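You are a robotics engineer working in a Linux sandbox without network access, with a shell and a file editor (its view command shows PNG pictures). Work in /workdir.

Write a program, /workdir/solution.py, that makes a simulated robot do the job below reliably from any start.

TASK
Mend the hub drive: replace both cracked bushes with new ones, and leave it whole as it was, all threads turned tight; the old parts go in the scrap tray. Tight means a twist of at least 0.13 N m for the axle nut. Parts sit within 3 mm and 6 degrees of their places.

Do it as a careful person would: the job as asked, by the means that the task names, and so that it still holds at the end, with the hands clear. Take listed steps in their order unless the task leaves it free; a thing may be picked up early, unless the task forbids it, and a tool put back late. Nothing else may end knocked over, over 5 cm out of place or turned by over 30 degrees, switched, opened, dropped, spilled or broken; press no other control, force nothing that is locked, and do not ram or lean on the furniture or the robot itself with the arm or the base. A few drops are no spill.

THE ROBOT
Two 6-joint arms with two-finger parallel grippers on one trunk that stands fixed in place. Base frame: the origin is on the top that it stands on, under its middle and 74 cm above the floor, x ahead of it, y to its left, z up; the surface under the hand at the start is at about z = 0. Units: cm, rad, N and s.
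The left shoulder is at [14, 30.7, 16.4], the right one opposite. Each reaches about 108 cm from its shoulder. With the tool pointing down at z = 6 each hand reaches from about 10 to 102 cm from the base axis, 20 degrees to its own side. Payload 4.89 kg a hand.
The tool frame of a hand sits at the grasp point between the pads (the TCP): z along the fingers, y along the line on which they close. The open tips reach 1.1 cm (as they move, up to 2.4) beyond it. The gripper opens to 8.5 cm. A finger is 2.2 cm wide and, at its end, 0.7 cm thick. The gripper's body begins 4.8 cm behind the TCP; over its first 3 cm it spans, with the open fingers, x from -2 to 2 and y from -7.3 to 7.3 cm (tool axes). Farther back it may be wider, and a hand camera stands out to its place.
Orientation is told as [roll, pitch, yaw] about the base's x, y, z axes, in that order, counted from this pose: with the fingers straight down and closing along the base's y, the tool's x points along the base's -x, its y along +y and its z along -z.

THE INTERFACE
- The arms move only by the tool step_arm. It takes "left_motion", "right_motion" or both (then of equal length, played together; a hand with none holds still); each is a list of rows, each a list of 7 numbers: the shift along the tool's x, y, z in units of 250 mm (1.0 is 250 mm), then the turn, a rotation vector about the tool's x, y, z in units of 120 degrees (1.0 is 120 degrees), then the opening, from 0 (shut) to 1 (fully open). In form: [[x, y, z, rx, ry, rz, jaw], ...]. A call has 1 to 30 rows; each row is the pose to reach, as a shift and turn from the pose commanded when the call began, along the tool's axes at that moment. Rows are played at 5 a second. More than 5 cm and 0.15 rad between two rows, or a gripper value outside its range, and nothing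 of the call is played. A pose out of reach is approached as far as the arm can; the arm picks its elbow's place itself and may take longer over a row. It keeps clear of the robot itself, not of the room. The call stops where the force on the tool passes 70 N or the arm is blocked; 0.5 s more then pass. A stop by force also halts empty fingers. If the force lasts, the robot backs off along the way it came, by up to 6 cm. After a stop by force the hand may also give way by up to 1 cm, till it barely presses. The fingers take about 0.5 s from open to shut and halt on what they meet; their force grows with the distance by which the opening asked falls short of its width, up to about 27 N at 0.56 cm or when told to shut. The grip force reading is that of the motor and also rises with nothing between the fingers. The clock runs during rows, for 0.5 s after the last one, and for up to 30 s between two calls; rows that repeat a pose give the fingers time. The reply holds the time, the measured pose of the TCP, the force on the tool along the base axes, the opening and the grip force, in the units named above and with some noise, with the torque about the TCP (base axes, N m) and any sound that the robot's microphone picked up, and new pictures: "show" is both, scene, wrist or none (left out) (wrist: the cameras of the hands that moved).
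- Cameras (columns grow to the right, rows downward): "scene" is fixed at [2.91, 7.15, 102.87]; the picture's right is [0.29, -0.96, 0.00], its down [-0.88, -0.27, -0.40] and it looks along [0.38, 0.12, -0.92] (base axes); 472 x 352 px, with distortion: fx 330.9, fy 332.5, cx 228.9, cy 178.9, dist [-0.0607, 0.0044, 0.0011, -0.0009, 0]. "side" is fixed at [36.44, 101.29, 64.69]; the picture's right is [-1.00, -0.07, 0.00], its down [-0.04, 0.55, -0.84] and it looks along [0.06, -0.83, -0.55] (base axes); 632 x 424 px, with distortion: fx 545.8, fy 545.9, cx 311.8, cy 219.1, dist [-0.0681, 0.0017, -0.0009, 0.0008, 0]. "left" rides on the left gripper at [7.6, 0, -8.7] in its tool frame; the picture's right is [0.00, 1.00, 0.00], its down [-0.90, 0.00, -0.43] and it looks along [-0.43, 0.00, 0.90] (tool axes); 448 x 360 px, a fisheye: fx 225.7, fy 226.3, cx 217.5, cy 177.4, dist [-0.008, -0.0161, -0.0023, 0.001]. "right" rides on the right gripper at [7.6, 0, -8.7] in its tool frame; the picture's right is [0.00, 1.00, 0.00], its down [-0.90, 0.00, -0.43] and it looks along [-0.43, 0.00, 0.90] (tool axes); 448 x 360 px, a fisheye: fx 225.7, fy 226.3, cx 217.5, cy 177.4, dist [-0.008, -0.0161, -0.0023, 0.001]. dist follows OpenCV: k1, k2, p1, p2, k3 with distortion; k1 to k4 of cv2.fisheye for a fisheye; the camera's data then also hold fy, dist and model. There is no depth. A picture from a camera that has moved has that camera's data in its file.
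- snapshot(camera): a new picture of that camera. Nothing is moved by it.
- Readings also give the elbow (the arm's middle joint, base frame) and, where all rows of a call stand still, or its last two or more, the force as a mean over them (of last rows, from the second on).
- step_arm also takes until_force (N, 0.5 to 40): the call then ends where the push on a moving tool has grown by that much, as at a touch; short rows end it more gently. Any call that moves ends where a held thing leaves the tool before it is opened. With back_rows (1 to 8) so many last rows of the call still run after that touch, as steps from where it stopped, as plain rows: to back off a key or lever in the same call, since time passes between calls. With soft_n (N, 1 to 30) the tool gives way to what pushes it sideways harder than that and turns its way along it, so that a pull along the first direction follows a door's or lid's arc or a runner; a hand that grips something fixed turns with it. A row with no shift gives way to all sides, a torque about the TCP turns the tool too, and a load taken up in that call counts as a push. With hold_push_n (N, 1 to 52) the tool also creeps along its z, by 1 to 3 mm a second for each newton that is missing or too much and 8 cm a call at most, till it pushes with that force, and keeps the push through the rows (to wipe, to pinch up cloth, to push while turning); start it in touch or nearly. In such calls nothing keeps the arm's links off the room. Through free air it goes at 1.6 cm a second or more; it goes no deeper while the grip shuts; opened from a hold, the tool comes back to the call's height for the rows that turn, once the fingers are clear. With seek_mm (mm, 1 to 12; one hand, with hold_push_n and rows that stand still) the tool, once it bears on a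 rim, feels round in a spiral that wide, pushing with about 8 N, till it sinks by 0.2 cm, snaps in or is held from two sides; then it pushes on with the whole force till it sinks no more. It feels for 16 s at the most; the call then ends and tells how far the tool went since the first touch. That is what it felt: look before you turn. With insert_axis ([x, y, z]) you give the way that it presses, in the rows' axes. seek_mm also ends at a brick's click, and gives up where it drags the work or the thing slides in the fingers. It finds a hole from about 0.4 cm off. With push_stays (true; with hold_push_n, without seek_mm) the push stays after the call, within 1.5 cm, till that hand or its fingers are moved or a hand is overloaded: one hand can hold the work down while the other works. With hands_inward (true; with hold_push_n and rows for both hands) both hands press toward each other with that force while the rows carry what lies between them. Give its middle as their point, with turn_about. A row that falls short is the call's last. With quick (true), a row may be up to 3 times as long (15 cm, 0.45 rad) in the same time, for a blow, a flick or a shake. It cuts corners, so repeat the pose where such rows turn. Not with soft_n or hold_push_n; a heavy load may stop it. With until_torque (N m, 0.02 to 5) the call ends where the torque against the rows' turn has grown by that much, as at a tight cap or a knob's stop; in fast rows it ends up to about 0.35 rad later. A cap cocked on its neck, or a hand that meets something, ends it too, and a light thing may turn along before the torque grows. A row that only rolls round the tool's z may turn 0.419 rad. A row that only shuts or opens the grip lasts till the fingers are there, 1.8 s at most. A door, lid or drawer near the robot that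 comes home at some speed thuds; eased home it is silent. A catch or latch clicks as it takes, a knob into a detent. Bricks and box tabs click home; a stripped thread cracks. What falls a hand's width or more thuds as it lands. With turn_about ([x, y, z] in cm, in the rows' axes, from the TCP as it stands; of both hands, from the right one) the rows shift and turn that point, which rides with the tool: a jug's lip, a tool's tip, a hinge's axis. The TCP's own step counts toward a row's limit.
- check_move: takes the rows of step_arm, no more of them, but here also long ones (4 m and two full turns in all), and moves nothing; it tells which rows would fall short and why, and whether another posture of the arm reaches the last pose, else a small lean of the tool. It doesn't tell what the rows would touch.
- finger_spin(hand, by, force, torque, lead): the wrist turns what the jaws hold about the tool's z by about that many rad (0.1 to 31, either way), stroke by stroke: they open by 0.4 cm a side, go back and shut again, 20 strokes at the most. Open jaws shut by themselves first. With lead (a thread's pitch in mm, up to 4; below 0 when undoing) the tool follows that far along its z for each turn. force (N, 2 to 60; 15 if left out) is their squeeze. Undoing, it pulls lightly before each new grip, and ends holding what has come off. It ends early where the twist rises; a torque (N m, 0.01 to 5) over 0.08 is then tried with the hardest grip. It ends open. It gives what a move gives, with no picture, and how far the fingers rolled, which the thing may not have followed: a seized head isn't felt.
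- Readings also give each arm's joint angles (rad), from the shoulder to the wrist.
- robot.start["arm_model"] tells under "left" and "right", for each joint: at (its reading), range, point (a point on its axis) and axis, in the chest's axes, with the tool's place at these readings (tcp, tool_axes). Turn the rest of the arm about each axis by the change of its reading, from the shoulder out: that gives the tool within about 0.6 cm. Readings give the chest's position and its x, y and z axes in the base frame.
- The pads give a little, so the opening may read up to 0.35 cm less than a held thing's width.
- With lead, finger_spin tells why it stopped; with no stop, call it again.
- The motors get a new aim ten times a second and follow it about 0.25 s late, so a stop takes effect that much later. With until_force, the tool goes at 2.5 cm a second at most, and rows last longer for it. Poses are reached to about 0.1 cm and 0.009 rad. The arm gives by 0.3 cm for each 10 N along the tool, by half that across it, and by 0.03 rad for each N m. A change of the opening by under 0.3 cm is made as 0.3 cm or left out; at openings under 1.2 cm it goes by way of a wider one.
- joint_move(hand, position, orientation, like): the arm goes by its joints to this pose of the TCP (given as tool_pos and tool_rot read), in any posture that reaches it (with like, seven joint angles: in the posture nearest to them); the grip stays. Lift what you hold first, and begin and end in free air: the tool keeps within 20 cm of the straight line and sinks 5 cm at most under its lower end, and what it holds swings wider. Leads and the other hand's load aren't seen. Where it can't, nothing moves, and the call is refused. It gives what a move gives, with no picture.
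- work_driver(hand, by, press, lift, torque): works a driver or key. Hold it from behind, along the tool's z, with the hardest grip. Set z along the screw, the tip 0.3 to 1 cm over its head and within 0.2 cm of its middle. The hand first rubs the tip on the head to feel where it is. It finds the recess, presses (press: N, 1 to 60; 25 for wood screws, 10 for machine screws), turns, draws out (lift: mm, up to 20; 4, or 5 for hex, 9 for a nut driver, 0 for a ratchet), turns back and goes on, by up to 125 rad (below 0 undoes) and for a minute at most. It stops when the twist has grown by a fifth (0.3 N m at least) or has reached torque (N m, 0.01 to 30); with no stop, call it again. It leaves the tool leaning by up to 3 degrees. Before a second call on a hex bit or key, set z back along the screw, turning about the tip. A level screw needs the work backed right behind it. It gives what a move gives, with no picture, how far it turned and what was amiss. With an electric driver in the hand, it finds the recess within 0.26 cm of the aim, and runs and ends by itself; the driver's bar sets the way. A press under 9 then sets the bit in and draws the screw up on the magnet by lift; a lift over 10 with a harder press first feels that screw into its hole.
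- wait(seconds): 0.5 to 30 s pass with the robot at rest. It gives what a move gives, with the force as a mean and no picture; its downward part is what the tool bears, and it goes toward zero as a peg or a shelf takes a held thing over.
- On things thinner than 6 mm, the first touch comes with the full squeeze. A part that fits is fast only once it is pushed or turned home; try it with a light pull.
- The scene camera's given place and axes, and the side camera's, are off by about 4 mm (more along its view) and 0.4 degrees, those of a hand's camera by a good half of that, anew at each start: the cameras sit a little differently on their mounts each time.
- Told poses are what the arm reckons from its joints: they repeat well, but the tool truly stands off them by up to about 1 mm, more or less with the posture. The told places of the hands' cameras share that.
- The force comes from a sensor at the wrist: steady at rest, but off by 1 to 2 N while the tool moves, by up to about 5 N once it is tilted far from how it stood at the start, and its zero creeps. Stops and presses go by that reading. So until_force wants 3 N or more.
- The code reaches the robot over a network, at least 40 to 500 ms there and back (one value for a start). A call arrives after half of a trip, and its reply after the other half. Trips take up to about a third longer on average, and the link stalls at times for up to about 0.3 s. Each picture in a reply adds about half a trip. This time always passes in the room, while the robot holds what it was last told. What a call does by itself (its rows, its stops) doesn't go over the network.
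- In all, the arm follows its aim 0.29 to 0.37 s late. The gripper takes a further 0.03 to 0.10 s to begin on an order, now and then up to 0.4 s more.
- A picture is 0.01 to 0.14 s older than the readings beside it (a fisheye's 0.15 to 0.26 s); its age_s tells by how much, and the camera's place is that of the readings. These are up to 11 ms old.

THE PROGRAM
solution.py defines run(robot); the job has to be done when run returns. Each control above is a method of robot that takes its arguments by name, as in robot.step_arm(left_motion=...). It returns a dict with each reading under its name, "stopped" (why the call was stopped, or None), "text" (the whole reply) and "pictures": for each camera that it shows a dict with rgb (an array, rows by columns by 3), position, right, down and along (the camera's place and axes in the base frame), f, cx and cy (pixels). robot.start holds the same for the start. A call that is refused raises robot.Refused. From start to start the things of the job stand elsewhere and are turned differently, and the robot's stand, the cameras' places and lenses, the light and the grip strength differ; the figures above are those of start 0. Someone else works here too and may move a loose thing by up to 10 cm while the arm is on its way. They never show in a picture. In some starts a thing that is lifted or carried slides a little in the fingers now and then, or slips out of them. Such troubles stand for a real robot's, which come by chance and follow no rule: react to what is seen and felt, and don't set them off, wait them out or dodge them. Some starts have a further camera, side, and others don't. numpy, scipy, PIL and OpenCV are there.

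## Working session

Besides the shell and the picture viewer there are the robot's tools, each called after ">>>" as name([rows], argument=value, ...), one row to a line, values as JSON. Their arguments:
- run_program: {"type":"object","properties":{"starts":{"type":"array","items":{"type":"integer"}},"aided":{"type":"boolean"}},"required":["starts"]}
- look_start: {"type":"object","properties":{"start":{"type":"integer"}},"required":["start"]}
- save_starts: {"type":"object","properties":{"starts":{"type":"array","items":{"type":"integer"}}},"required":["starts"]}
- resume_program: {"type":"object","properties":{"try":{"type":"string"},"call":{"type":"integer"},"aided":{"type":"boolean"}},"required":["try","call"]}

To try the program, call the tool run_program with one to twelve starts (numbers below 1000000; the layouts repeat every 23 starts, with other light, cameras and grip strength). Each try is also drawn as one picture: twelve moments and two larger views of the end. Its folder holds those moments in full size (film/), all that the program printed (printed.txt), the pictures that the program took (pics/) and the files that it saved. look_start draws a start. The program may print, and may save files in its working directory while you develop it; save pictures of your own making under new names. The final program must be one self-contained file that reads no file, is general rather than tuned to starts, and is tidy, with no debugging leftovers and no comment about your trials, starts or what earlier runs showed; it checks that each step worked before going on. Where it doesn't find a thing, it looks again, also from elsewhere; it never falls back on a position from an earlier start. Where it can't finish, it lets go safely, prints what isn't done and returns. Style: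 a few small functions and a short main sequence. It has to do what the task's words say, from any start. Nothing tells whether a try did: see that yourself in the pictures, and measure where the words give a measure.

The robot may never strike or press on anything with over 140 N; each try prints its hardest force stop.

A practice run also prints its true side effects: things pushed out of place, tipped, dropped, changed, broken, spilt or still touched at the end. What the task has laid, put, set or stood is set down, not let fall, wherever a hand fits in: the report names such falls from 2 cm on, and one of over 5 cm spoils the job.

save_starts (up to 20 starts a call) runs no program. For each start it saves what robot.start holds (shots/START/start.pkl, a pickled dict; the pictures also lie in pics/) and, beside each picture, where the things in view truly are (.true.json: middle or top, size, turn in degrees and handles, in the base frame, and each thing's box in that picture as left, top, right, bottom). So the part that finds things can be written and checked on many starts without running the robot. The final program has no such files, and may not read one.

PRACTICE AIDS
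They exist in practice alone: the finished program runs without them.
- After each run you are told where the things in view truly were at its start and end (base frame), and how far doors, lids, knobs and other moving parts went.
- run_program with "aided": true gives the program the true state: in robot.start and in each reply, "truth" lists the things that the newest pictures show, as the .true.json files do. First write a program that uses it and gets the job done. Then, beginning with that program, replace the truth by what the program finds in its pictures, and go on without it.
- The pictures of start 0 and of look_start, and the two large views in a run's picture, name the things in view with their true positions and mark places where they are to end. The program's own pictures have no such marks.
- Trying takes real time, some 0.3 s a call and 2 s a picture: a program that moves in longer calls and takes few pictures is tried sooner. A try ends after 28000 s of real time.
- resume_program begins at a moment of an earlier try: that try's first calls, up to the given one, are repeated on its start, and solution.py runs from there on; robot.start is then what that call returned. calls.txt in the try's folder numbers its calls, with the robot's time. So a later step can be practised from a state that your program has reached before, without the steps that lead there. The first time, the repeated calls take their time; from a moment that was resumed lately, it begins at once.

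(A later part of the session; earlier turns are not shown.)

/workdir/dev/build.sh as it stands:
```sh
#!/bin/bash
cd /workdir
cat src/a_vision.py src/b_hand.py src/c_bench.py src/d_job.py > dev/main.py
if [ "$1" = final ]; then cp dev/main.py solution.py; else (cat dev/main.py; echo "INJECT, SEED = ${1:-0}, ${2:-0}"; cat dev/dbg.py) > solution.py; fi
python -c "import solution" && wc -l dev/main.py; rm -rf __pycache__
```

View /workdir/dev/sh228.png

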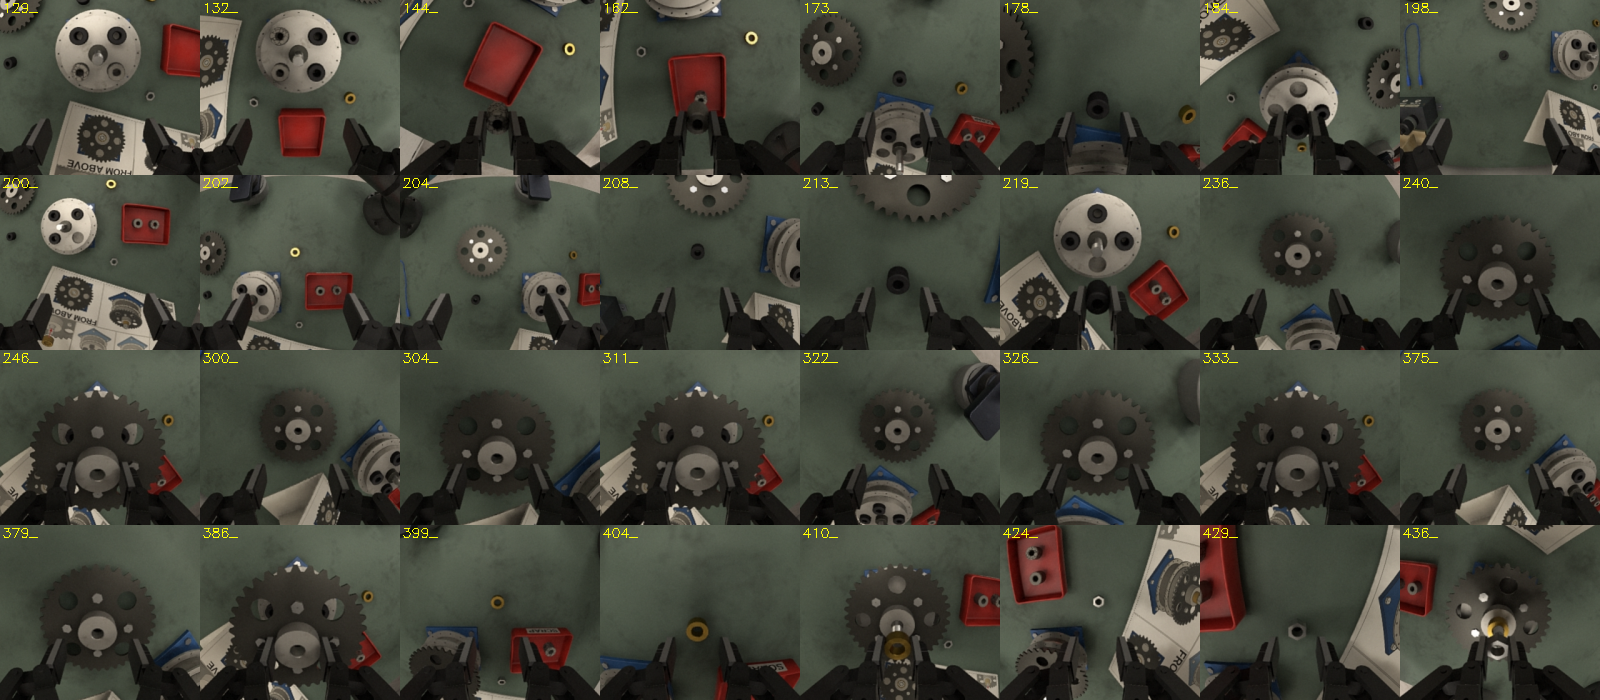

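View /workdir/dev/sh230.png

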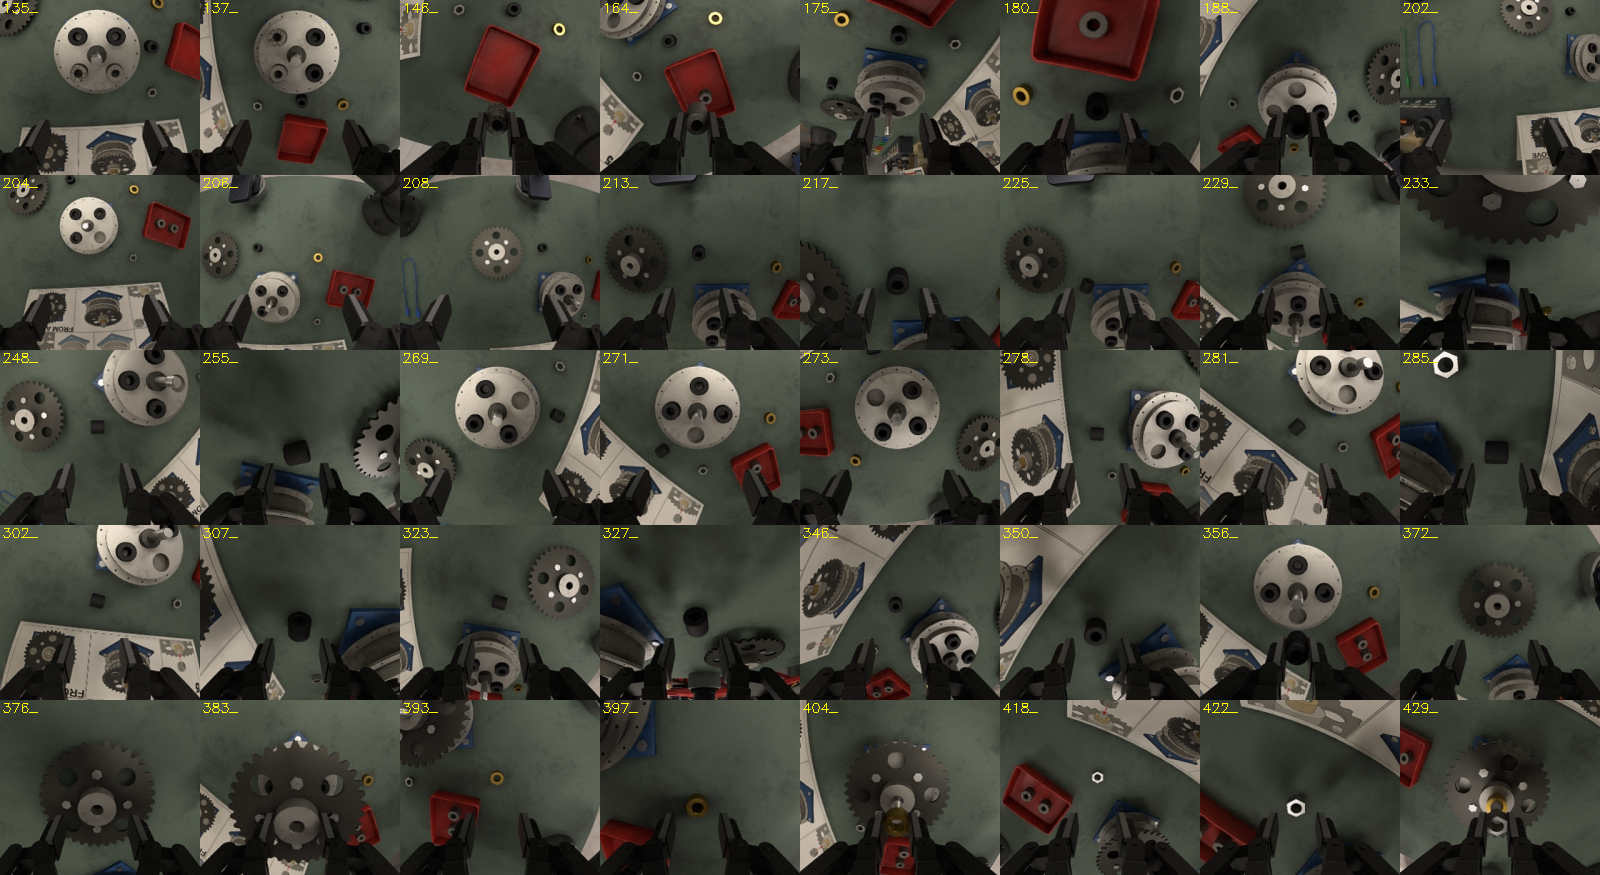

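View /workdir/dev/sh235.png

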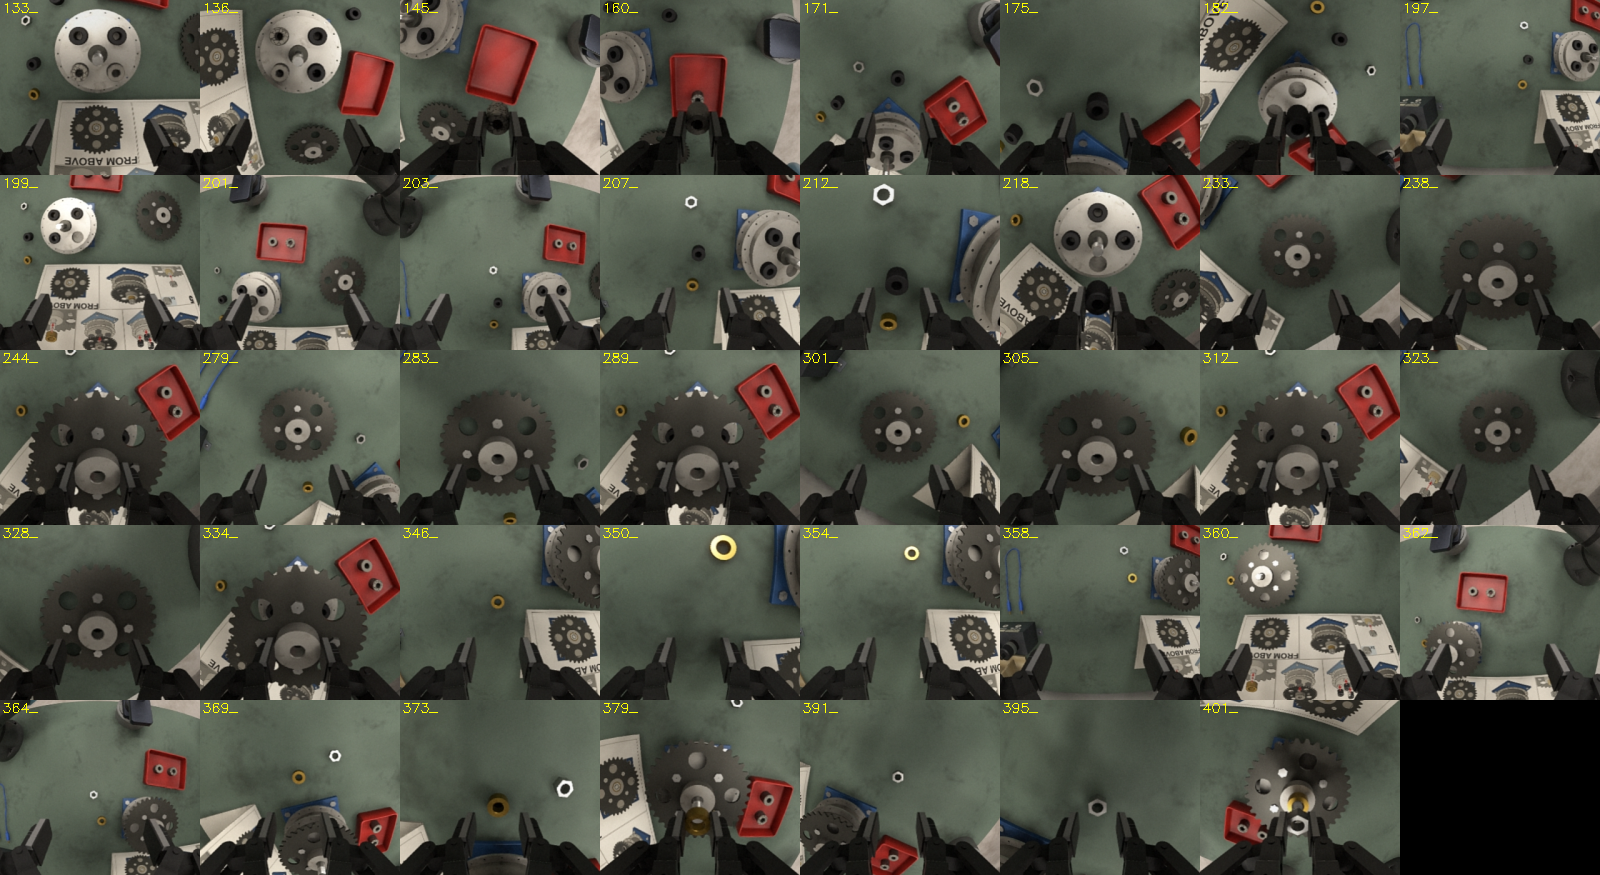

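View /workdir/dev/sh232.png

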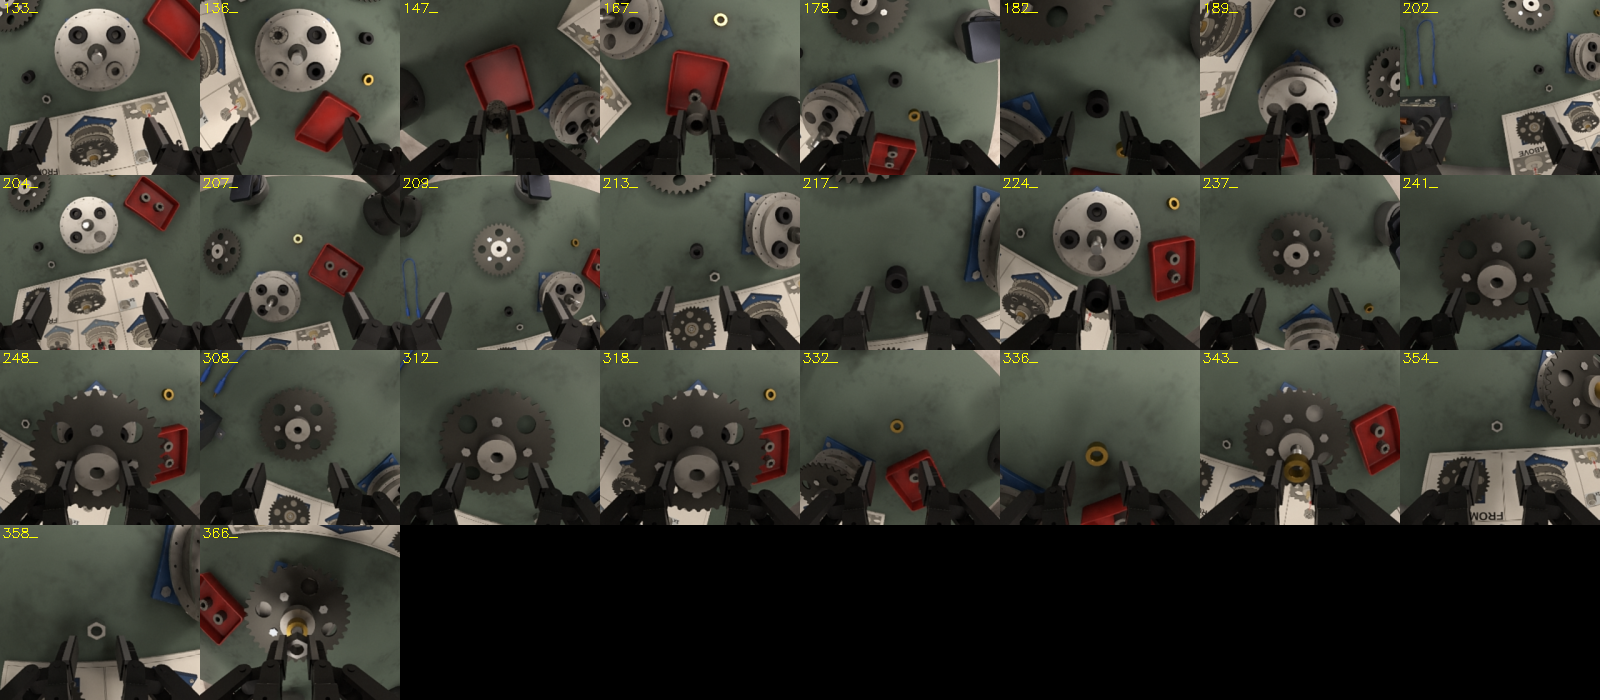

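View /workdir/dev/sh214.png

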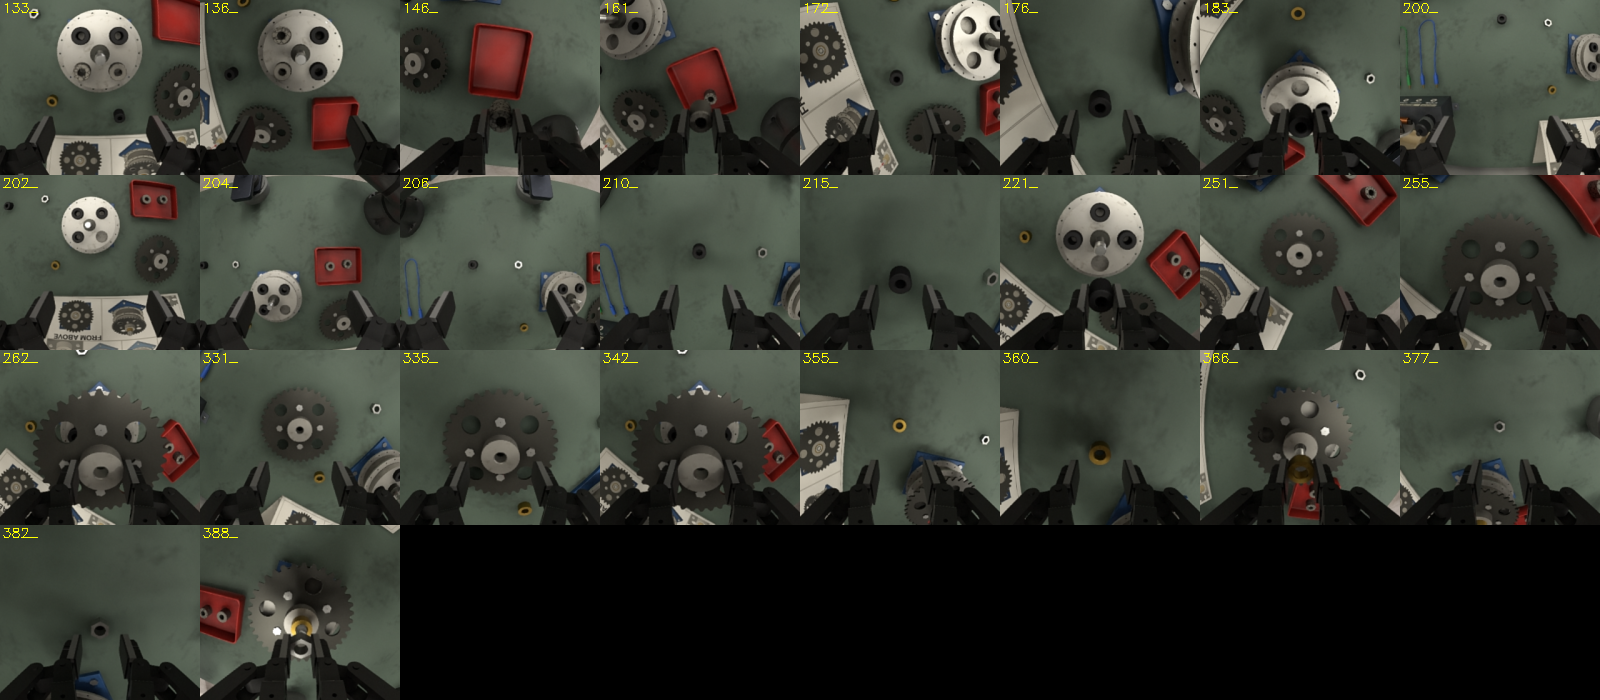

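```bash
cd /workdir && cat dev/dbg.py && cat dev/calls.sh && mkdir -p dev/src_045 && cp src/*.py dev/src_045/
```

```text
# ======== development logging (not part of the final program)
import functools, pickle as _pickle, traceback as _tb
_run = run
_S = {"depth": 0, "t": 0.0, "truth": [], "n": 0, "log": [], "job": None}
np.set_printoptions(precision=2, suppress=True, linewidth=200)
def _f(v):
    if isinstance(v, Part): return v.name
    if isinstance(v, (Pose, Place, Held)): return type(v).__name__[:2] + "(" + ",".join(_f(x) for x in v) + ")"
    if isinstance(v, (float, np.floating)): return f"{v:.2f}"
    if isinstance(v, np.ndarray): return str(v) if v.size < 10 else "arr"
    if isinstance(v, (list, tuple)): return "[" + ",".join(_f(x) for x in v[:5]) + "]"
    if isinstance(v, View): return "view"
    if callable(v): return "fn"
    return str(v)
def _log(*a):
    _S["log"].append(f"{_S['n']:4d} {_S['t']:5.0f} " + " " * _S["depth"] + " ".join(str(x) for x in a))
def _trace(owner, name):
    fn = getattr(owner, name) if owner else globals()[name]
    @functools.wraps(fn)
    def w(*a, **k):
        args = a[1:] if owner else a
        if owner: _log(">", name, *[_f(x) for x in args])
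        _S["depth"] += 1
        try:
            r = fn(*a, **k)
        except BaseException as e:
            _S["depth"] -= 1; _log("!", name, type(e).__name__, e); raise
        _S["depth"] -= 1
        if r is not None: _log("<", name, _f(r))
        return r
    if owner and isinstance(vars(owner).get(name), staticmethod): w = staticmethod(w)
    setattr(owner, name, w) if owner else globals().__setitem__(name, w)
for _n in "survey best_pose make_way neighbours seen rummage look_down reach_for pick take_hold park set_down fetch".split(): _trace(Bench, _n)
for _n in [n for n, v in vars(Job).items() if callable(v) and n not in ("__init__", "wrist_range", "yaw_at", "place_in_hand", "regrip_nut")]: _trace(Job, _n)
_trace(None, "tray_in")
_fit = fit
def fit(view, part, places, reach):
    r = _fit(view, part, places, reach)
    import sys
    if sys._getframe(1).f_code.co_name in ("reach_for", "has_slid"): _log("fit", part.name, _f(r), "from", _f(places[len(places) // 2]))
    return r
_NAMES = ("new bush", "cracked bush", "axle nut", "axle spacer", "chain sprocket", "scrap tray")
class _Proxy:
    def __init__(self, robot): self._r = robot; self.start = robot.start; self.Refused = robot.Refused; self.prev = {}; self.rng = np.random.default_rng(int(abs(sum(robot.start['right_tool_pos'])) * 100 + robot.start['pictures']['right']['f'] * 100) + SEED)
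    def __getattr__(self, name):
        fn = getattr(self._r, name)
        def call(**k):
            _S["n"] += 1
            held = _S["job"].hand.held
            if INJECT and name == "step_arm" and held and "right_motion" in k and held.part is not SPROCKET:
                rows = k["right_motion"]
                if len(rows) > 3 and self.rng.random() < INJECT * (len(rows) * 0.3 if "until_force" in k else 2.5 * len(rows)):
                    i = int(self.rng.integers(1, len(rows) - 1))
                    gap = held.part.width / 8.5 + 0.12
                    _log("INJECT", held.part.name, i, len(rows))
                    last = rows[i + 1]
                    k["right_motion"] = rows[:i] + [rows[i][:6] + [gap]] + [last[:6] + [gap]] * 2
                    k["right_motion"] = k["right_motion"][:30]
                    fn(**k)
                    k = {"right_motion": [[0.0] * 7]}
            r = fn(**k)
            _S["t"] = r.get("time_s", _S["t"])
            if name == "step_arm":
                s = "right" if "right_motion" in k else "left"
                extra = {a: b for a, b in k.items() if "motion" not in a}
                other = [f"{a}={b}" for a, b in r.items() if "sound" in a or "heard" in a]
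                _log(".", s[0], r[s + "_tool_pos"], r[s + "_tool_rot"], "F", r[s + "_wrist_force"], "Tz", r[s + "_ft_torque"][2], "gap", r[s + "_finger_gap"], extra or "", ("STOP " + r["stopped"][:110]) if r["stopped"] else "", *other)
            elif name == "check_move":
                if "short" in r["text"]: _log(". check", r["text"][:110])
            elif name == "snapshot":
                _log(". PIC", _S["n"])
                now = {(t["name"], tuple(t["centre"]), t["yaw"], t["tilt"]) for t in r.get("truth") or [] if t["name"] in _NAMES}
                for t in sorted(now - set(self.prev)): _log(". TRUE", *t)
                self.prev = now | set(self.prev)
            return r
        return call
_init = Job.__init__
def _init2(self, robot): _S["job"] = self; _init(self, robot)
Job.__init__ = _init2
def run(robot):
    try:
        _run(_Proxy(robot))
    except Exception:
        print(_tb.format_exc()[-150:]); _log(_tb.format_exc())
    j = _S["job"]
    _log("mount", list(np.round(j.mount, 5)), "axis", j.axis, j.hub_yaw)
    open("log.txt", "w").write("\n".join(_S["log"]) + "\n")
    _pickle.dump(dict(mount=j.mount, axis=j.axis, yaw=j.hub_yaw, clear=j.clear), open("state.pkl", "wb"))
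    print("injected", sum("INJECT" in l for l in _S["log"]), "slips", sum("left the tool" in l for l in _S["log"]))
#!/bin/bash
awk -v a=$2 -v b=$3 '$1>=a && $1<=b' runs/$1/log.txt | grep -v "best_pose \[" | sed 's/STOP stopped in row/ST/; s/(right hand): the force on the tool changed.*//; s/(right hand): the held thing left.*/LEFT/; s/{.until_force.: \([0-9]*\)}/uf\1/; s/  */ /g' | cut -c1-${4:-170}
```

```bash
cd /workdir && dev/build.sh
```

```text
1115 dev/main.py
```

>>> run_program(starts=[214,228,232,235], aided=true)

```text
start 214: the program ran to its end; ended at 666 s after 325 calls; force stops 0; side effects: none; picture: runs/046_start214/film.png
truly, at the start (base frame, cm): new bush middle [23.2, -17.3, 1.2], turned -16.0 degrees; new bush middle [46.1, 12.4, 1.2], turned 104.0 degrees; chain sprocket middle [31.5, 8.0, 9.5], turned -90.0 degrees; axle spacer middle [31.5, 8.0, 11.9], turned -90.0 degrees; axle nut middle [31.5, 8.0, 13.2], turned -90.0 degrees; scrap top [23.8, 24.8, 0.4], turned -88.0 degrees; leaflet middle [62.2, 15.9, 13.3], turned -89.0 degrees; blue plug middle [39.4, -36.6, 0.7], turned -90.0 degrees
truly, at the end (base frame, cm): new bush middle [34.1, 10.6, 7.9], turned 29.0 degrees; new bush middle [34.0, 5.4, 7.9], turned 164.0 degrees; chain sprocket middle [31.5, 8.0, 9.5], turned -90.0 degrees; axle spacer middle [31.5, 7.9, 11.9], turned -47.0 degrees; axle nut middle [31.5, 8.0, 13.2], turned 110.0 degrees; cracked bush middle [23.2, 27.3, 1.6], turned -109.0 degrees; cracked bush middle [23.9, 22.5, 1.6], turned -49.0 degrees; scrap top [23.8, 24.8, 0.4], turned -88.0 degrees; scrap tray middle [23.8, 24.8, 1.8], turned -88.0 degrees; leaflet middle [62.2, 15.9, 13.3], turned -89.0 degrees
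injected 0 slips 2

start 228: the program ran to its end; ended at 730 s after 342 calls; force stops 0; side effects: none; picture: runs/046_start228/film.png
truly, at the start (base frame, cm): new bush middle [21.4, 0.3, 1.2], turned -91.0 degrees; new bush middle [32.9, -16.3, 1.2], turned -97.0 degrees; chain sprocket middle [31.5, 3.0, 9.5], turned -90.0 degrees; axle spacer middle [31.5, 3.0, 11.9], turned -90.0 degrees; axle nut middle [31.5, 3.0, 13.2], turned -90.0 degrees; scrap top [30.6, 22.5, 0.4], turned -90.0 degrees; leaflet middle [58.3, 13.6, 13.3], turned -108.0 degrees
truly, at the end (base frame, cm): new bush middle [34.1, 0.5, 7.9], turned 44.0 degrees; new bush middle [34.1, 5.6, 7.9], turned -52.0 degrees; chain sprocket middle [31.5, 3.0, 9.5], turned -90.0 degrees; axle spacer middle [31.4, 3.0, 11.9], turned -119.0 degrees; axle nut middle [31.5, 3.0, 13.2], turned -22.0 degrees; cracked bush middle [30.2, 24.8, 1.6], turned -109.0 degrees; cracked bush middle [30.7, 19.9, 1.6], turned -80.0 degrees; scrap top [30.6, 22.5, 0.4], turned -90.0 degrees; scrap tray middle [30.6, 22.5, 1.8], turned -90.0 degrees; leaflet middle [58.3, 13.6, 13.3], turned -108.0 degrees
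injected 0 slips 2

start 232: the program ran to its end; ended at 717 s after 300 calls; force stops 0; side effects: none; picture: runs/046_start232/film.png
truly, at the start (base frame, cm): new bush middle [36.7, -6.8, 1.2], turned -92.0 degrees; new bush middle [18.0, 5.2, 1.2], turned -32.0 degrees; chain sprocket middle [31.5, 8.0, 9.5], turned -90.0 degrees; axle spacer middle [31.5, 8.0, 11.9], turned -90.0 degrees; axle nut middle [31.5, 8.0, 13.2], turned -90.0 degrees; scrap top [25.0, 24.6, 0.4], turned -121.0 degrees; leaflet middle [55.0, 5.8, 13.3], turned -76.0 degrees
truly, at the end (base frame, cm): new bush middle [34.0, 10.6, 7.9], turned -47.0 degrees; new bush middle [34.1, 5.5, 7.9], turned 30.0 degrees; chain sprocket middle [31.5, 8.0, 9.5], turned -89.0 degrees; axle spacer middle [31.4, 8.0, 11.9], turned -92.0 degrees; axle nut middle [31.5, 8.0, 13.2], turned 171.0 degrees; cracked bush middle [25.8, 26.5, 1.6], turned -154.0 degrees; cracked bush middle [23.7, 22.5, 1.6], turned -64.0 degrees; scrap top [25.0, 24.6, 0.4], turned -121.0 degrees; leaflet middle [55.0, 5.8, 13.3], turned -76.0 degrees; scrap tray middle [25.0, 24.6, 1.8], turned -121.0 degrees
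injected 0 slips 0

start 235: the program ran to its end; ended at 683 s after 293 calls; force stops 0; side effects: none; picture: runs/046_start235/film.png
truly, at the start (base frame, cm): new bush middle [21.1, -4.6, 1.2], turned 109.0 degrees; new bush middle [33.8, -10.0, 1.2], turned 11.0 degrees; chain sprocket middle [31.5, 3.0, 9.5], turned -90.0 degrees; axle spacer middle [31.5, 3.0, 11.9], turned -90.0 degrees; axle nut middle [31.5, 3.0, 13.2], turned -90.0 degrees; scrap top [17.2, 9.6, 0.4], turned -96.0 degrees; leaflet middle [51.8, 15.4, 13.3], turned -89.0 degrees
truly, at the end (base frame, cm): new bush middle [34.1, 0.4, 7.9], turned -160.0 degrees; new bush middle [34.1, 5.5, 7.9], turned 57.0 degrees; chain sprocket middle [31.5, 3.0, 9.5], turned -90.0 degrees; axle spacer middle [31.5, 3.0, 11.9], turned -105.0 degrees; axle nut middle [31.5, 3.0, 13.2], turned 106.0 degrees; cracked bush middle [17.2, 12.0, 1.6], turned -124.0 degrees; cracked bush middle [16.9, 7.2, 1.6], turned -49.0 degrees; scrap top [17.2, 9.6, 0.4], turned -96.0 degrees; leaflet middle [51.8, 15.4, 13.3], turned -89.0 degrees; scrap tray middle [17.2, 9.6, 1.8], turned -96.0 degrees
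injected 0 slips 0
```

```bash
cd /workdir && for s in 214 228 232 235; do echo == $s; awk '/> fit_sprocket/,/> fit_spacer/' runs/046_start$s/log.txt | grep -v "best_pose \[" | grep -E "fit sprocket|TRUE chain|feel_in|has_slid|take_hold|\. r" | sed 's/STOP stopped in row/ST/; s/(right hand): the force on the tool changed.*//; s/{.until_force.: \([0-9]*\)}/uf\1/; s/  */ /g' | cut -c1-150 | head -42; done
```

```text
== 214
 192 397 . r [40.46, 27.01, 17.2] [0.0, 0.002, 0.783] F [-0.3, 0.1, 0.6] Tz 0.0 gap 0.0 
 193 398 . r [40.46, 27.02, 17.2] [0.0, 0.002, 0.783] F [-0.3, 0.1, 0.5] Tz 0.0 gap 5.97 
 196 400 . r [40.57, 27.02, 17.28] [0.0, 0.002, 0.783] F [-0.2, 0.2, 0.3] Tz 0.0 gap 5.97 
 197 405 . r [40.6, 27.02, 7.94] [0.0, 0.002, 0.783] F [0.0, 0.2, 0.5] Tz 0.02 gap 5.97 uf6 
 198 405 fit sprocket [Pl([40.61 27.01 1.8 ],0.00,False),0.96] from Pl([40.57 27.01 1.8 ],0.00,False)
 199 406 . r [40.61, 27.03, 7.96] [0.0, 0.002, 0.783] F [0.3, 0.4, 0.7] Tz 0.01 gap 5.97 
 200 409 . r [40.62, 27.07, 4.71] [0.0, 0.002, 0.783] F [0.4, 0.4, 0.6] Tz 0.03 gap 5.97 uf6 
 200 409 > take_hold sprocket Pl([40.61 27.01 1.8 ],0.00,False)
 201 411 . r [40.64, 27.06, 4.72] [0.0, 0.002, 0.789] F [-0.4, 0.0, 0.9] Tz 0.01 gap 4.05 
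 201 411 < take_hold True
 202 412 . r [40.61, 27.01, 13.41] [0.0, 0.0, 0.789] F [0.2, -0.2, 0.4] Tz -0.02 gap 0.0 ST 5 (right hand): the held thing left the tool; the commande
 204 414 . r [40.6, 26.99, 17.3] [0.0, 0.002, 0.789] F [0.2, 0.4, 0.1] Tz -0.02 gap 0.0 
 205 415 . r [40.61, 26.99, 17.2] [0.0, 0.002, 0.789] F [0.1, 0.3, 0.2] Tz 0.0 gap 0.0 
 206 416 . r [40.62, 27.03, 17.21] [0.0, 0.002, 0.789] F [0.2, 0.1, 0.2] Tz 0.01 gap 6.0 
 207 416 . TRUE chain sprocket (40.6, 27.0, 1.8) -89.0 0
 209 418 . r [40.6, 26.88, 17.29] [0.0, 0.002, 0.781] F [-0.1, 0.4, 0.1] Tz -0.01 gap 6.0 
 210 423 . r [40.56, 26.93, 7.93] [0.0, 0.002, 0.781] F [0.1, 0.0, 0.6] Tz 0.02 gap 6.0 uf6 
 211 423 fit sprocket [Pl([40.59 26.93 1.8 ],0.01,False),0.96] from Pl([40.55 26.91 1.8 ],0.00,False)
 212 425 . r [40.65, 26.92, 7.97] [0.004, -0.003, 0.787] F [-0.1, 0.1, 0.3] Tz 0.01 gap 6.0 
 213 427 . r [40.66, 26.91, 4.68] [0.004, -0.004, 0.786] F [0.1, 0.3, 1.0] Tz 0.02 gap 6.0 uf6 
 213 427 > take_hold sprocket Pl([40.59 26.93 1.8 ],0.01,False)
 214 429 . r [40.63, 26.93, 4.69] [0.006, -0.004, 0.787] F [-0.4, 0.3, 0.4] Tz 0.03 gap 4.05 
 214 429 < take_hold True
 215 432 . r [40.57, 26.95, 19.59] [0.004, -0.004, 0.787] F [0.1, 0.1, -4.7] Tz -0.02 gap 4.05 
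 216 434 . r [31.45, 8.02, 19.6] [-0.005, -0.002, 0.778] F [0.1, 0.6, -4.1] Tz -0.01 gap 4.05 
 216 434 > has_slid
 217 434 . TRUE chain sprocket (31.4, 8.0, 16.7) -90.0 1
 217 434 fit sprocket [Pl([31.45 7.97 16.71],0.00,False),0.72] from Pl([31.44 7.99 16.71],0.00,False)
 217 434 < has_slid False
 217 434 > feel_in Po([31.51 7.98 16.74],0.78,-0.00) 2.50 8
 218 436 . r [31.45, 8.01, 17.11] [-0.005, -0.002, 0.778] F [-0.3, 0.1, -4.0] Tz 0.03 gap 4.05 uf8 
 219 438 . r [31.44, 8.01, 17.12] [-0.005, -0.002, 0.778] F [-0.1, 0.3, -4.1] Tz 0.03 gap 4.05 
 220 439 . r [31.57, 8.01, 17.08] [-0.005, -0.002, 0.778] F [-0.1, 0.3, -3.9] Tz 0.02 gap 4.05 
 221 440 . r [31.54, 7.91, 17.13] [-0.005, -0.002, 0.778] F [-0.2, 0.5, -4.2] Tz 0.01 gap 4.05 
 222 447 . r [31.54, 7.95, 14.18] [-0.005, -0.002, 0.778] F [-0.4, 0.3, -3.9] Tz 0.01 gap 4.05 uf8 
 222 447 < feel_in True
 223 448 . r [31.54, 7.95, 14.18] [-0.005, -0.002, 0.778] F [-0.4, 0.3, -3.9] Tz 0.01 gap 4.05 
 224 452 . r [31.54, 7.99, 12.34] [-0.004, -0.002, 0.778] F [-0.4, 0.5, -1.7] Tz 0.0 gap 4.05 uf8 ST 17 
 225 454 . r [31.54, 7.99, 12.34] [-0.004, -0.002, 0.778] F [-0.3, -0.1, 0.8] Tz 0.0 gap 5.91 
== 228
 217 457 . r [20.54, -13.79, 17.16] [0.002, 0.0, 0.786] F [-0.2, 1.1, 0.0] Tz -0.01 gap 0.0 
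 218 458 . r [20.54, -13.77, 17.16] [0.002, 0.0, 0.786] F [-0.4, 1.2, 0.2] Tz -0.01 gap 5.97 
 221 460 . r [20.65, -13.78, 17.24] [0.002, 0.0, 0.714] F [-0.2, 0.7, -0.2] Tz -0.01 gap 5.97 
 222 465 . r [20.62, -13.8, 8.0] [0.002, 0.0, 0.714] F [0.0, 0.8, 0.6] Tz 0.02 gap 5.97 uf6 
 223 465 fit sprocket [Pl([ 20.7 -13.72 1.8 ],-0.07,False),0.95] from Pl([ 20.64 -13.78 1.8 ],-0.07,False)
 224 467 . r [20.7, -13.71, 7.93] [0.002, 0.0, 0.714] F [0.1, 0.4, 0.5] Tz 0.02 gap 5.97 
 225 470 . r [20.72, -13.73, 4.76] [0.002, 0.002, 0.714] F [0.2, 0.2, 1.0] Tz 0.02 gap 5.97 uf6 
 225 470 > take_hold sprocket Pl([ 20.7 -13.72 1.8 ],-0.07,False)
 226 472 . r [20.71, -13.74, 4.75] [0.002, 0.002, 0.714] F [-0.2, 0.4, 1.3] Tz 0.01 gap 4.03 
 226 472 < take_hold True
 227 474 . r [20.66, -13.74, 19.6] [0.002, 0.002, 0.714] F [-0.1, 0.4, -4.9] Tz 0.0 gap 4.03 
 228 477 . r [31.55, 3.01, 19.65] [0.0, -0.002, 0.786] F [-0.1, -0.2, -5.2] Tz -0.01 gap 4.03 
 228 477 > has_slid
 229 477 . TRUE chain sprocket (31.5, 3.0, 16.7) -90.0 0
 229 477 fit sprocket [Pl([31.57 3. 16.7 ],0.00,False),0.74] from Pl([31.56 3.02 16.7 ],0.00,False)
 229 477 < has_slid False
 229 477 > feel_in Po([31.51 3.01 16.8 ],0.79,0.00) 2.50 8
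 230 479 . r [31.56, 3.01, 17.15] [0.0, -0.002, 0.786] F [-0.5, 0.2, -3.8] Tz -0.01 gap 4.03 uf8 
 231 480 . r [31.56, 3.01, 17.15] [0.0, -0.002, 0.786] F [-0.6, 0.2, -3.9] Tz -0.02 gap 4.03 
 232 482 . r [31.48, 2.95, 17.12] [0.0, -0.002, 0.786] F [-0.4, 0.7, -4.0] Tz -0.01 gap 4.03 
 233 483 . r [31.49, 3.05, 17.13] [0.0, -0.002, 0.786] F [-0.5, 0.2, -4.3] Tz 0.01 gap 4.03 
 234 488 . r [31.46, 3.05, 15.32] [-0.002, -0.002, 0.786] F [0.3, 0.4, -2.3] Tz 0.0 gap 4.03 uf8 ST 24 
 235 490 . r [31.47, 3.02, 15.79] [0.0, -0.002, 0.786] F [-0.2, 0.2, -5.0] Tz -0.01 gap 4.03 
 236 491 . r [31.61, 3.03, 15.74] [0.0, -0.002, 0.786] F [-0.2, -0.2, -4.2] Tz 0.0 gap 4.03 
 237 492 . r [31.6, 3.04, 15.8] [0.0, -0.002, 0.786] F [-0.2, 0.0, -4.3] Tz -0.01 gap 4.03 
 238 494 . r [31.54, 2.98, 15.81] [0.0, -0.002, 0.786] F [0.2, 0.3, -4.2] Tz -0.02 gap 4.03 
 239 496 . r [31.54, 2.98, 15.34] [0.0, -0.002, 0.786] F [0.0, 0.7, -2.5] Tz 0.0 gap 4.03 uf8 ST 10 
 240 498 . r [31.52, 2.98, 15.79] [0.0, -0.002, 0.786] F [-0.1, 0.6, -4.7] Tz -0.02 gap 4.03 
 241 499 . r [31.48, 2.97, 15.79] [0.0, -0.003, 0.786] F [1.6, 2.8, -4.4] Tz -0.01 gap 4.03 
 242 500 . r [31.48, 2.97, 15.79] [0.0, -0.003, 0.786] F [1.4, 2.9, -4.1] Tz -0.01 gap 4.03 
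 243 502 . r [31.48, 2.97, 15.79] [0.0, -0.003, 0.786] F [1.5, 2.7, -4.4] Tz -0.01 gap 4.03 
 244 504 . r [31.49, 2.98, 15.31] [0.0, -0.002, 0.786] F [0.8, 1.3, -2.1] Tz 0.01 gap 4.03 uf8 ST 10 
 245 506 . r [31.48, 2.96, 15.71] [0.0, -0.003, 0.786] F [3.8, 4.1, -6.5] Tz 0.01 gap 4.03 
 246 507 . r [31.48, 2.97, 15.75] [0.0, -0.002, 0.786] F [0.4, 1.1, -4.9] Tz 0.01 gap 4.03 
 247 508 . r [31.48, 3.12, 15.73] [0.0, -0.002, 0.786] F [0.0, 0.1, -4.3] Tz 0.0 gap 4.03 
 248 510 . r [31.56, 3.03, 15.77] [0.0, -0.002, 0.786] F [-0.2, -0.4, -4.8] Tz -0.01 gap 4.03 
 249 514 . r [31.59, 3.08, 14.25] [0.0, 0.0, 0.786] F [0.2, 0.3, -4.4] Tz 0.02 gap 4.03 uf8 
 249 514 < feel_in True
 250 515 . r [31.59, 3.08, 14.26] [0.0, -0.002, 0.786] F [0.4, 0.2, -4.3] Tz 0.03 gap 4.03 
 251 519 . r [31.6, 3.11, 12.37] [0.0, -0.002, 0.786] F [-0.1, 0.7, -2.6] Tz 0.01 gap 4.03 uf8 ST 17 
 252 520 . r [31.6, 3.11, 12.37] [0.0, -0.002, 0.786] F [-0.3, 0.3, 0.4] Tz -0.01 gap 5.93 
== 232
 194 458 . r [18.96, -9.47, 17.21] [-0.003, -0.002, 0.784] F [0.1, -0.7, -0.1] Tz -0.02 gap 0.0 
 195 459 . r [18.96, -9.45, 17.21] [-0.003, 0.0, 0.784] F [-0.1, -0.8, 0.2] Tz -0.02 gap 5.92 
 198 462 . r [18.94, -9.56, 17.19] [-0.003, 0.0, 0.784] F [0.1, -0.1, 0.2] Tz -0.02 gap 5.92 
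 199 467 . r [19.01, -9.49, 7.99] [-0.003, 0.0, 0.784] F [-0.1, -0.1, 0.2] Tz -0.02 gap 5.92 uf6 
 200 467 fit sprocket [Pl([19.02 -9.53 1.8 ],-0.01,False),0.96] from Pl([19. -9.55 1.8 ],0.00,False)
 201 469 . r [19.01, -9.5, 7.99] [0.004, -0.005, 0.784] F [0.0, -0.4, 0.5] Tz -0.01 gap 5.92 
 202 472 . r [18.98, -9.58, 4.73] [0.004, -0.005, 0.784] F [-0.3, 0.0, 0.4] Tz -0.02 gap 5.92 uf6 
 202 472 > take_hold sprocket Pl([19.02 -9.53 1.8 ],-0.01,False)
 203 474 . r [18.96, -9.59, 4.74] [0.005, -0.005, 0.784] F [0.1, 0.7, 0.4] Tz -0.02 gap 4.05 
 203 474 < take_hold True
 204 477 . r [18.96, -9.52, 19.55] [0.005, -0.005, 0.784] F [-0.4, -0.1, -4.3] Tz -0.04 gap 4.05 
 205 480 . r [31.41, 8.08, 19.53] [0.002, 0.001, 0.803] F [-0.3, 0.0, -4.7] Tz -0.02 gap 4.05 
 205 480 > has_slid
 206 480 . TRUE chain sprocket (31.4, 8.0, 16.6) -89.0 0
 206 480 fit sprocket [Pl([31.42 8.08 16.59],0.01,False),0.71] from Pl([31.45 8.13 16.59],0.01,False)
 206 480 < has_slid False
 206 480 > feel_in Po([31.47 8.03 16.79],0.80,-0.00) 2.50 8
 207 483 . r [31.41, 8.05, 17.13] [0.002, 0.001, 0.803] F [-0.5, -0.5, -3.6] Tz -0.03 gap 4.05 uf8 
 208 484 . r [31.41, 8.05, 17.13] [0.002, 0.001, 0.803] F [-0.1, -0.2, -3.8] Tz -0.03 gap 4.05 
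 209 486 . r [31.49, 8.08, 17.1] [0.002, 0.001, 0.803] F [-0.6, -0.3, -4.0] Tz -0.03 gap 4.05 
 210 487 . r [31.53, 7.97, 17.17] [0.002, 0.001, 0.803] F [-0.4, -0.4, -4.5] Tz -0.04 gap 4.05 
 211 494 . r [31.49, 7.99, 14.24] [0.002, 0.0, 0.803] F [-0.3, -0.3, -4.2] Tz -0.04 gap 4.05 uf8 
 211 494 < feel_in True
 212 496 . r [31.49, 7.99, 14.25] [0.002, 0.001, 0.803] F [-0.4, 0.0, -3.9] Tz -0.04 gap 4.05 
 213 500 . r [31.5, 8.01, 12.37] [0.004, 0.0, 0.803] F [0.4, 0.3, -2.2] Tz -0.01 gap 4.05 uf8 ST 17 
 214 502 . r [31.5, 8.01, 12.37] [0.002, 0.0, 0.803] F [-0.4, -0.1, 0.5] Tz -0.03 gap 5.92 
== 235
 193 440 . r [27.84, 26.8, 17.3] [0.003, 0.0, 0.785] F [0.6, -0.5, 0.0] Tz -0.01 gap 0.0 
 194 442 . r [27.85, 26.79, 17.31] [0.003, 0.0, 0.78] F [0.5, -0.5, -0.1] Tz -0.01 gap 5.92 
 197 444 . r [27.7, 26.73, 17.3] [0.003, 0.0, 0.766] F [0.8, 0.2, -0.1] Tz -0.01 gap 5.92 
 198 449 . r [27.72, 26.77, 7.94] [0.003, 0.0, 0.766] F [0.2, 0.4, 0.8] Tz 0.0 gap 5.92 uf6 
 199 449 fit sprocket [Pl([27.75 26.72 1.8 ],-0.01,False),0.96] from Pl([27.73 26.73 1.8 ],-0.02,False)
 200 451 . r [27.78, 26.71, 7.96] [-0.005, -0.004, 0.766] F [0.1, -0.1, 0.3] Tz -0.01 gap 5.92 
 201 454 . r [27.75, 26.67, 4.75] [-0.003, -0.004, 0.766] F [0.4, 0.0, 0.2] Tz -0.01 gap 5.92 uf6 
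 201 454 > take_hold sprocket Pl([27.75 26.72 1.8 ],-0.01,False)
 202 456 . r [27.73, 26.68, 4.76] [-0.005, -0.004, 0.766] F [0.1, 0.1, 0.2] Tz 0.0 gap 4.04 
 202 456 < take_hold True
 203 459 . r [27.75, 26.63, 19.59] [-0.003, -0.002, 0.766] F [0.7, 0.4, -5.0] Tz -0.02 gap 4.04 
 204 461 . r [31.45, 2.96, 19.54] [-0.002, 0.002, 0.775] F [0.4, 0.8, -4.5] Tz -0.01 gap 4.04 
 204 461 > has_slid
 205 461 . TRUE chain sprocket (31.5, 3.0, 16.6) -90.0 0
 205 461 fit sprocket [Pl([31.48 2.99 16.58],-0.00,False),0.72] from Pl([31.47 2.97 16.58],-0.00,False)
 205 461 < has_slid False
 205 461 > feel_in Po([31.47 2.96 16.81],0.77,-0.00) 2.50 8
 206 464 . r [31.46, 2.98, 17.19] [0.0, 0.0, 0.775] F [0.1, 1.0, -4.0] Tz 0.0 gap 4.04 uf8 
 207 471 . r [31.48, 3.04, 14.28] [0.0, 0.002, 0.775] F [0.9, 0.2, -4.2] Tz 0.0 gap 4.04 uf8 
 207 471 < feel_in True
 208 472 . r [31.48, 3.04, 14.29] [0.0, 0.002, 0.775] F [0.5, 0.1, -4.3] Tz 0.0 gap 4.04 
 209 477 . r [31.5, 3.01, 12.41] [-0.002, 0.0, 0.775] F [0.8, 0.8, -2.4] Tz 0.0 gap 4.04 uf8 ST 17 
 210 478 . r [31.51, 3.01, 12.41] [-0.002, 0.0, 0.775] F [-0.1, 0.6, 0.3] Tz -0.02 gap 5.92 
```

```bash
cd /workdir && for f in runs/0[2-4]*/log.txt; do n=$(grep -c "> bring sprocket" $f); [ $n -gt 0 ] && echo -n "$n"; done; echo; for f in runs/0[2-4]*/log.txt; do n=$(grep -c "> bring sprocket" $f); if [ $n -gt 1 ]; then echo == $f; awk '/> fit_sprocket/,/> fit_spacer/' $f | grep -E "TRUE chain.*, 1[0-9]\.[0-9]\)|< feel_in|< has_slid|! bring|fit sprocket.* 1[0-9]\.[0-9 ]*\]," | sed 's/  */ /g' | cut -c1-110; fi; done
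python - <<'EOF'
import cv2,numpy as np
ims=[cv2.imread(f'/workdir/runs/045_start228/pics/{n}_right.png')[50:330,90:360] for n in (246,311,333,386)]
ims2=[cv2.imread(f'/workdir/runs/{r}/pics/{n}_right.png')[50:330,90:360] for r,n in (('045_start232',248),('045_start232',318),('044_start214',262),('044_start214',342))]
cv2.imwrite('/workdir/dev/spr_cmp.png',cv2.resize(np.vstack([np.hstack(ims),np.hstack(ims2)]),None,fx=1.4,fy=1.4))
EOF
```

```text
121111111111111111111111111111111111111111111111111111115111111111212112111
== runs/020_start3/log.txt
 206 414 . TRUE chain sprocket (31.4, 3.1, 16.6) -90.0 0
 206 414 fit sprocket [Pl([31.42 3.08 16.56],0.00,False),0.70] from Pl([31.46 3.15 16.56],0.00,False)
 206 414 < has_slid False
 209 422 < feel_in True
 245 481 . TRUE chain sprocket (31.3, 2.9, 16.6) -90.0 1
 245 481 fit sprocket [Pl([31.37 2.98 16.6 ],0.01,False),0.66] from Pl([31.42 2.97 16.6 ],0.01,False)
 245 481 < has_slid False
 250 492 < feel_in True
== runs/042_start142/log.txt
 340 723 . TRUE chain sprocket (31.5, 13.1, 16.1) -89.0 0
 340 723 fit sprocket [Pl([31.19 12.76 16.59],-0.00,False),0.85] from Pl([31.44 13.08 16.59],-0.00,False)
 340 723 < has_slid True
 361 762 . TRUE chain sprocket (31.5, 13.0, 16.4) -90.0 0
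 361 762 fit sprocket [Pl([31.24 12.8 16.67],-0.00,False),0.81] from Pl([31.46 13.03 16.67],-0.00,False)
 361 762 < has_slid True
 382 803 . TRUE chain sprocket (31.3, 13.0, 16.7) -90.0 0
 382 803 fit sprocket [Pl([31.23 12.95 16.6 ],0.00,False),0.71] from Pl([31.31 12.99 16.6 ],0.00,False)
 382 803 < has_slid False
 387 816 < feel_in True
 426 891 ! bring Slipped the sprocket has slipped from the fingers
 441 915 . TRUE chain sprocket (31.5, 13.0, 16.7) -90.0 0
 441 915 fit sprocket [Pl([31.48 12.97 16.66],-0.00,False),0.71] from Pl([31.53 12.99 16.66],-0.00,False)
 441 915 < has_slid False
 446 928 < feel_in True
== runs/043_start147/log.txt
 744 816 ! bring Slipped the sprocket has slipped from the fingers
 758 838 fit sprocket [Pl([31.54 7.98 16.54],-0.01,False),0.75] from Pl([31.55 8.02 16.54],-0.01,False)
 758 838 < has_slid False
 761 849 < feel_in True
== runs/043_start150/log.txt
 440 917 ! bring Slipped the sprocket has slipped from the fingers
 455 943 . TRUE chain sprocket (31.4, 8.0, 16.7) -90.0 0
 455 943 fit sprocket [Pl([31.4 8.01 16.7 ],0.00,False),0.71] from Pl([31.45 8.05 16.7 ],0.00,False)
 455 943 < has_slid False
 460 958 < feel_in True
== runs/046_start214/log.txt
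 202 412 ! bring Slipped the sprocket has slipped from the fingers
 217 434 . TRUE chain sprocket (31.4, 8.0, 16.7) -90.0 1
 217 434 fit sprocket [Pl([31.45 7.97 16.71],0.00,False),0.72] from Pl([31.44 7.99 16.71],0.00,False)
 217 434 < has_slid False
 222 447 < feel_in True
```

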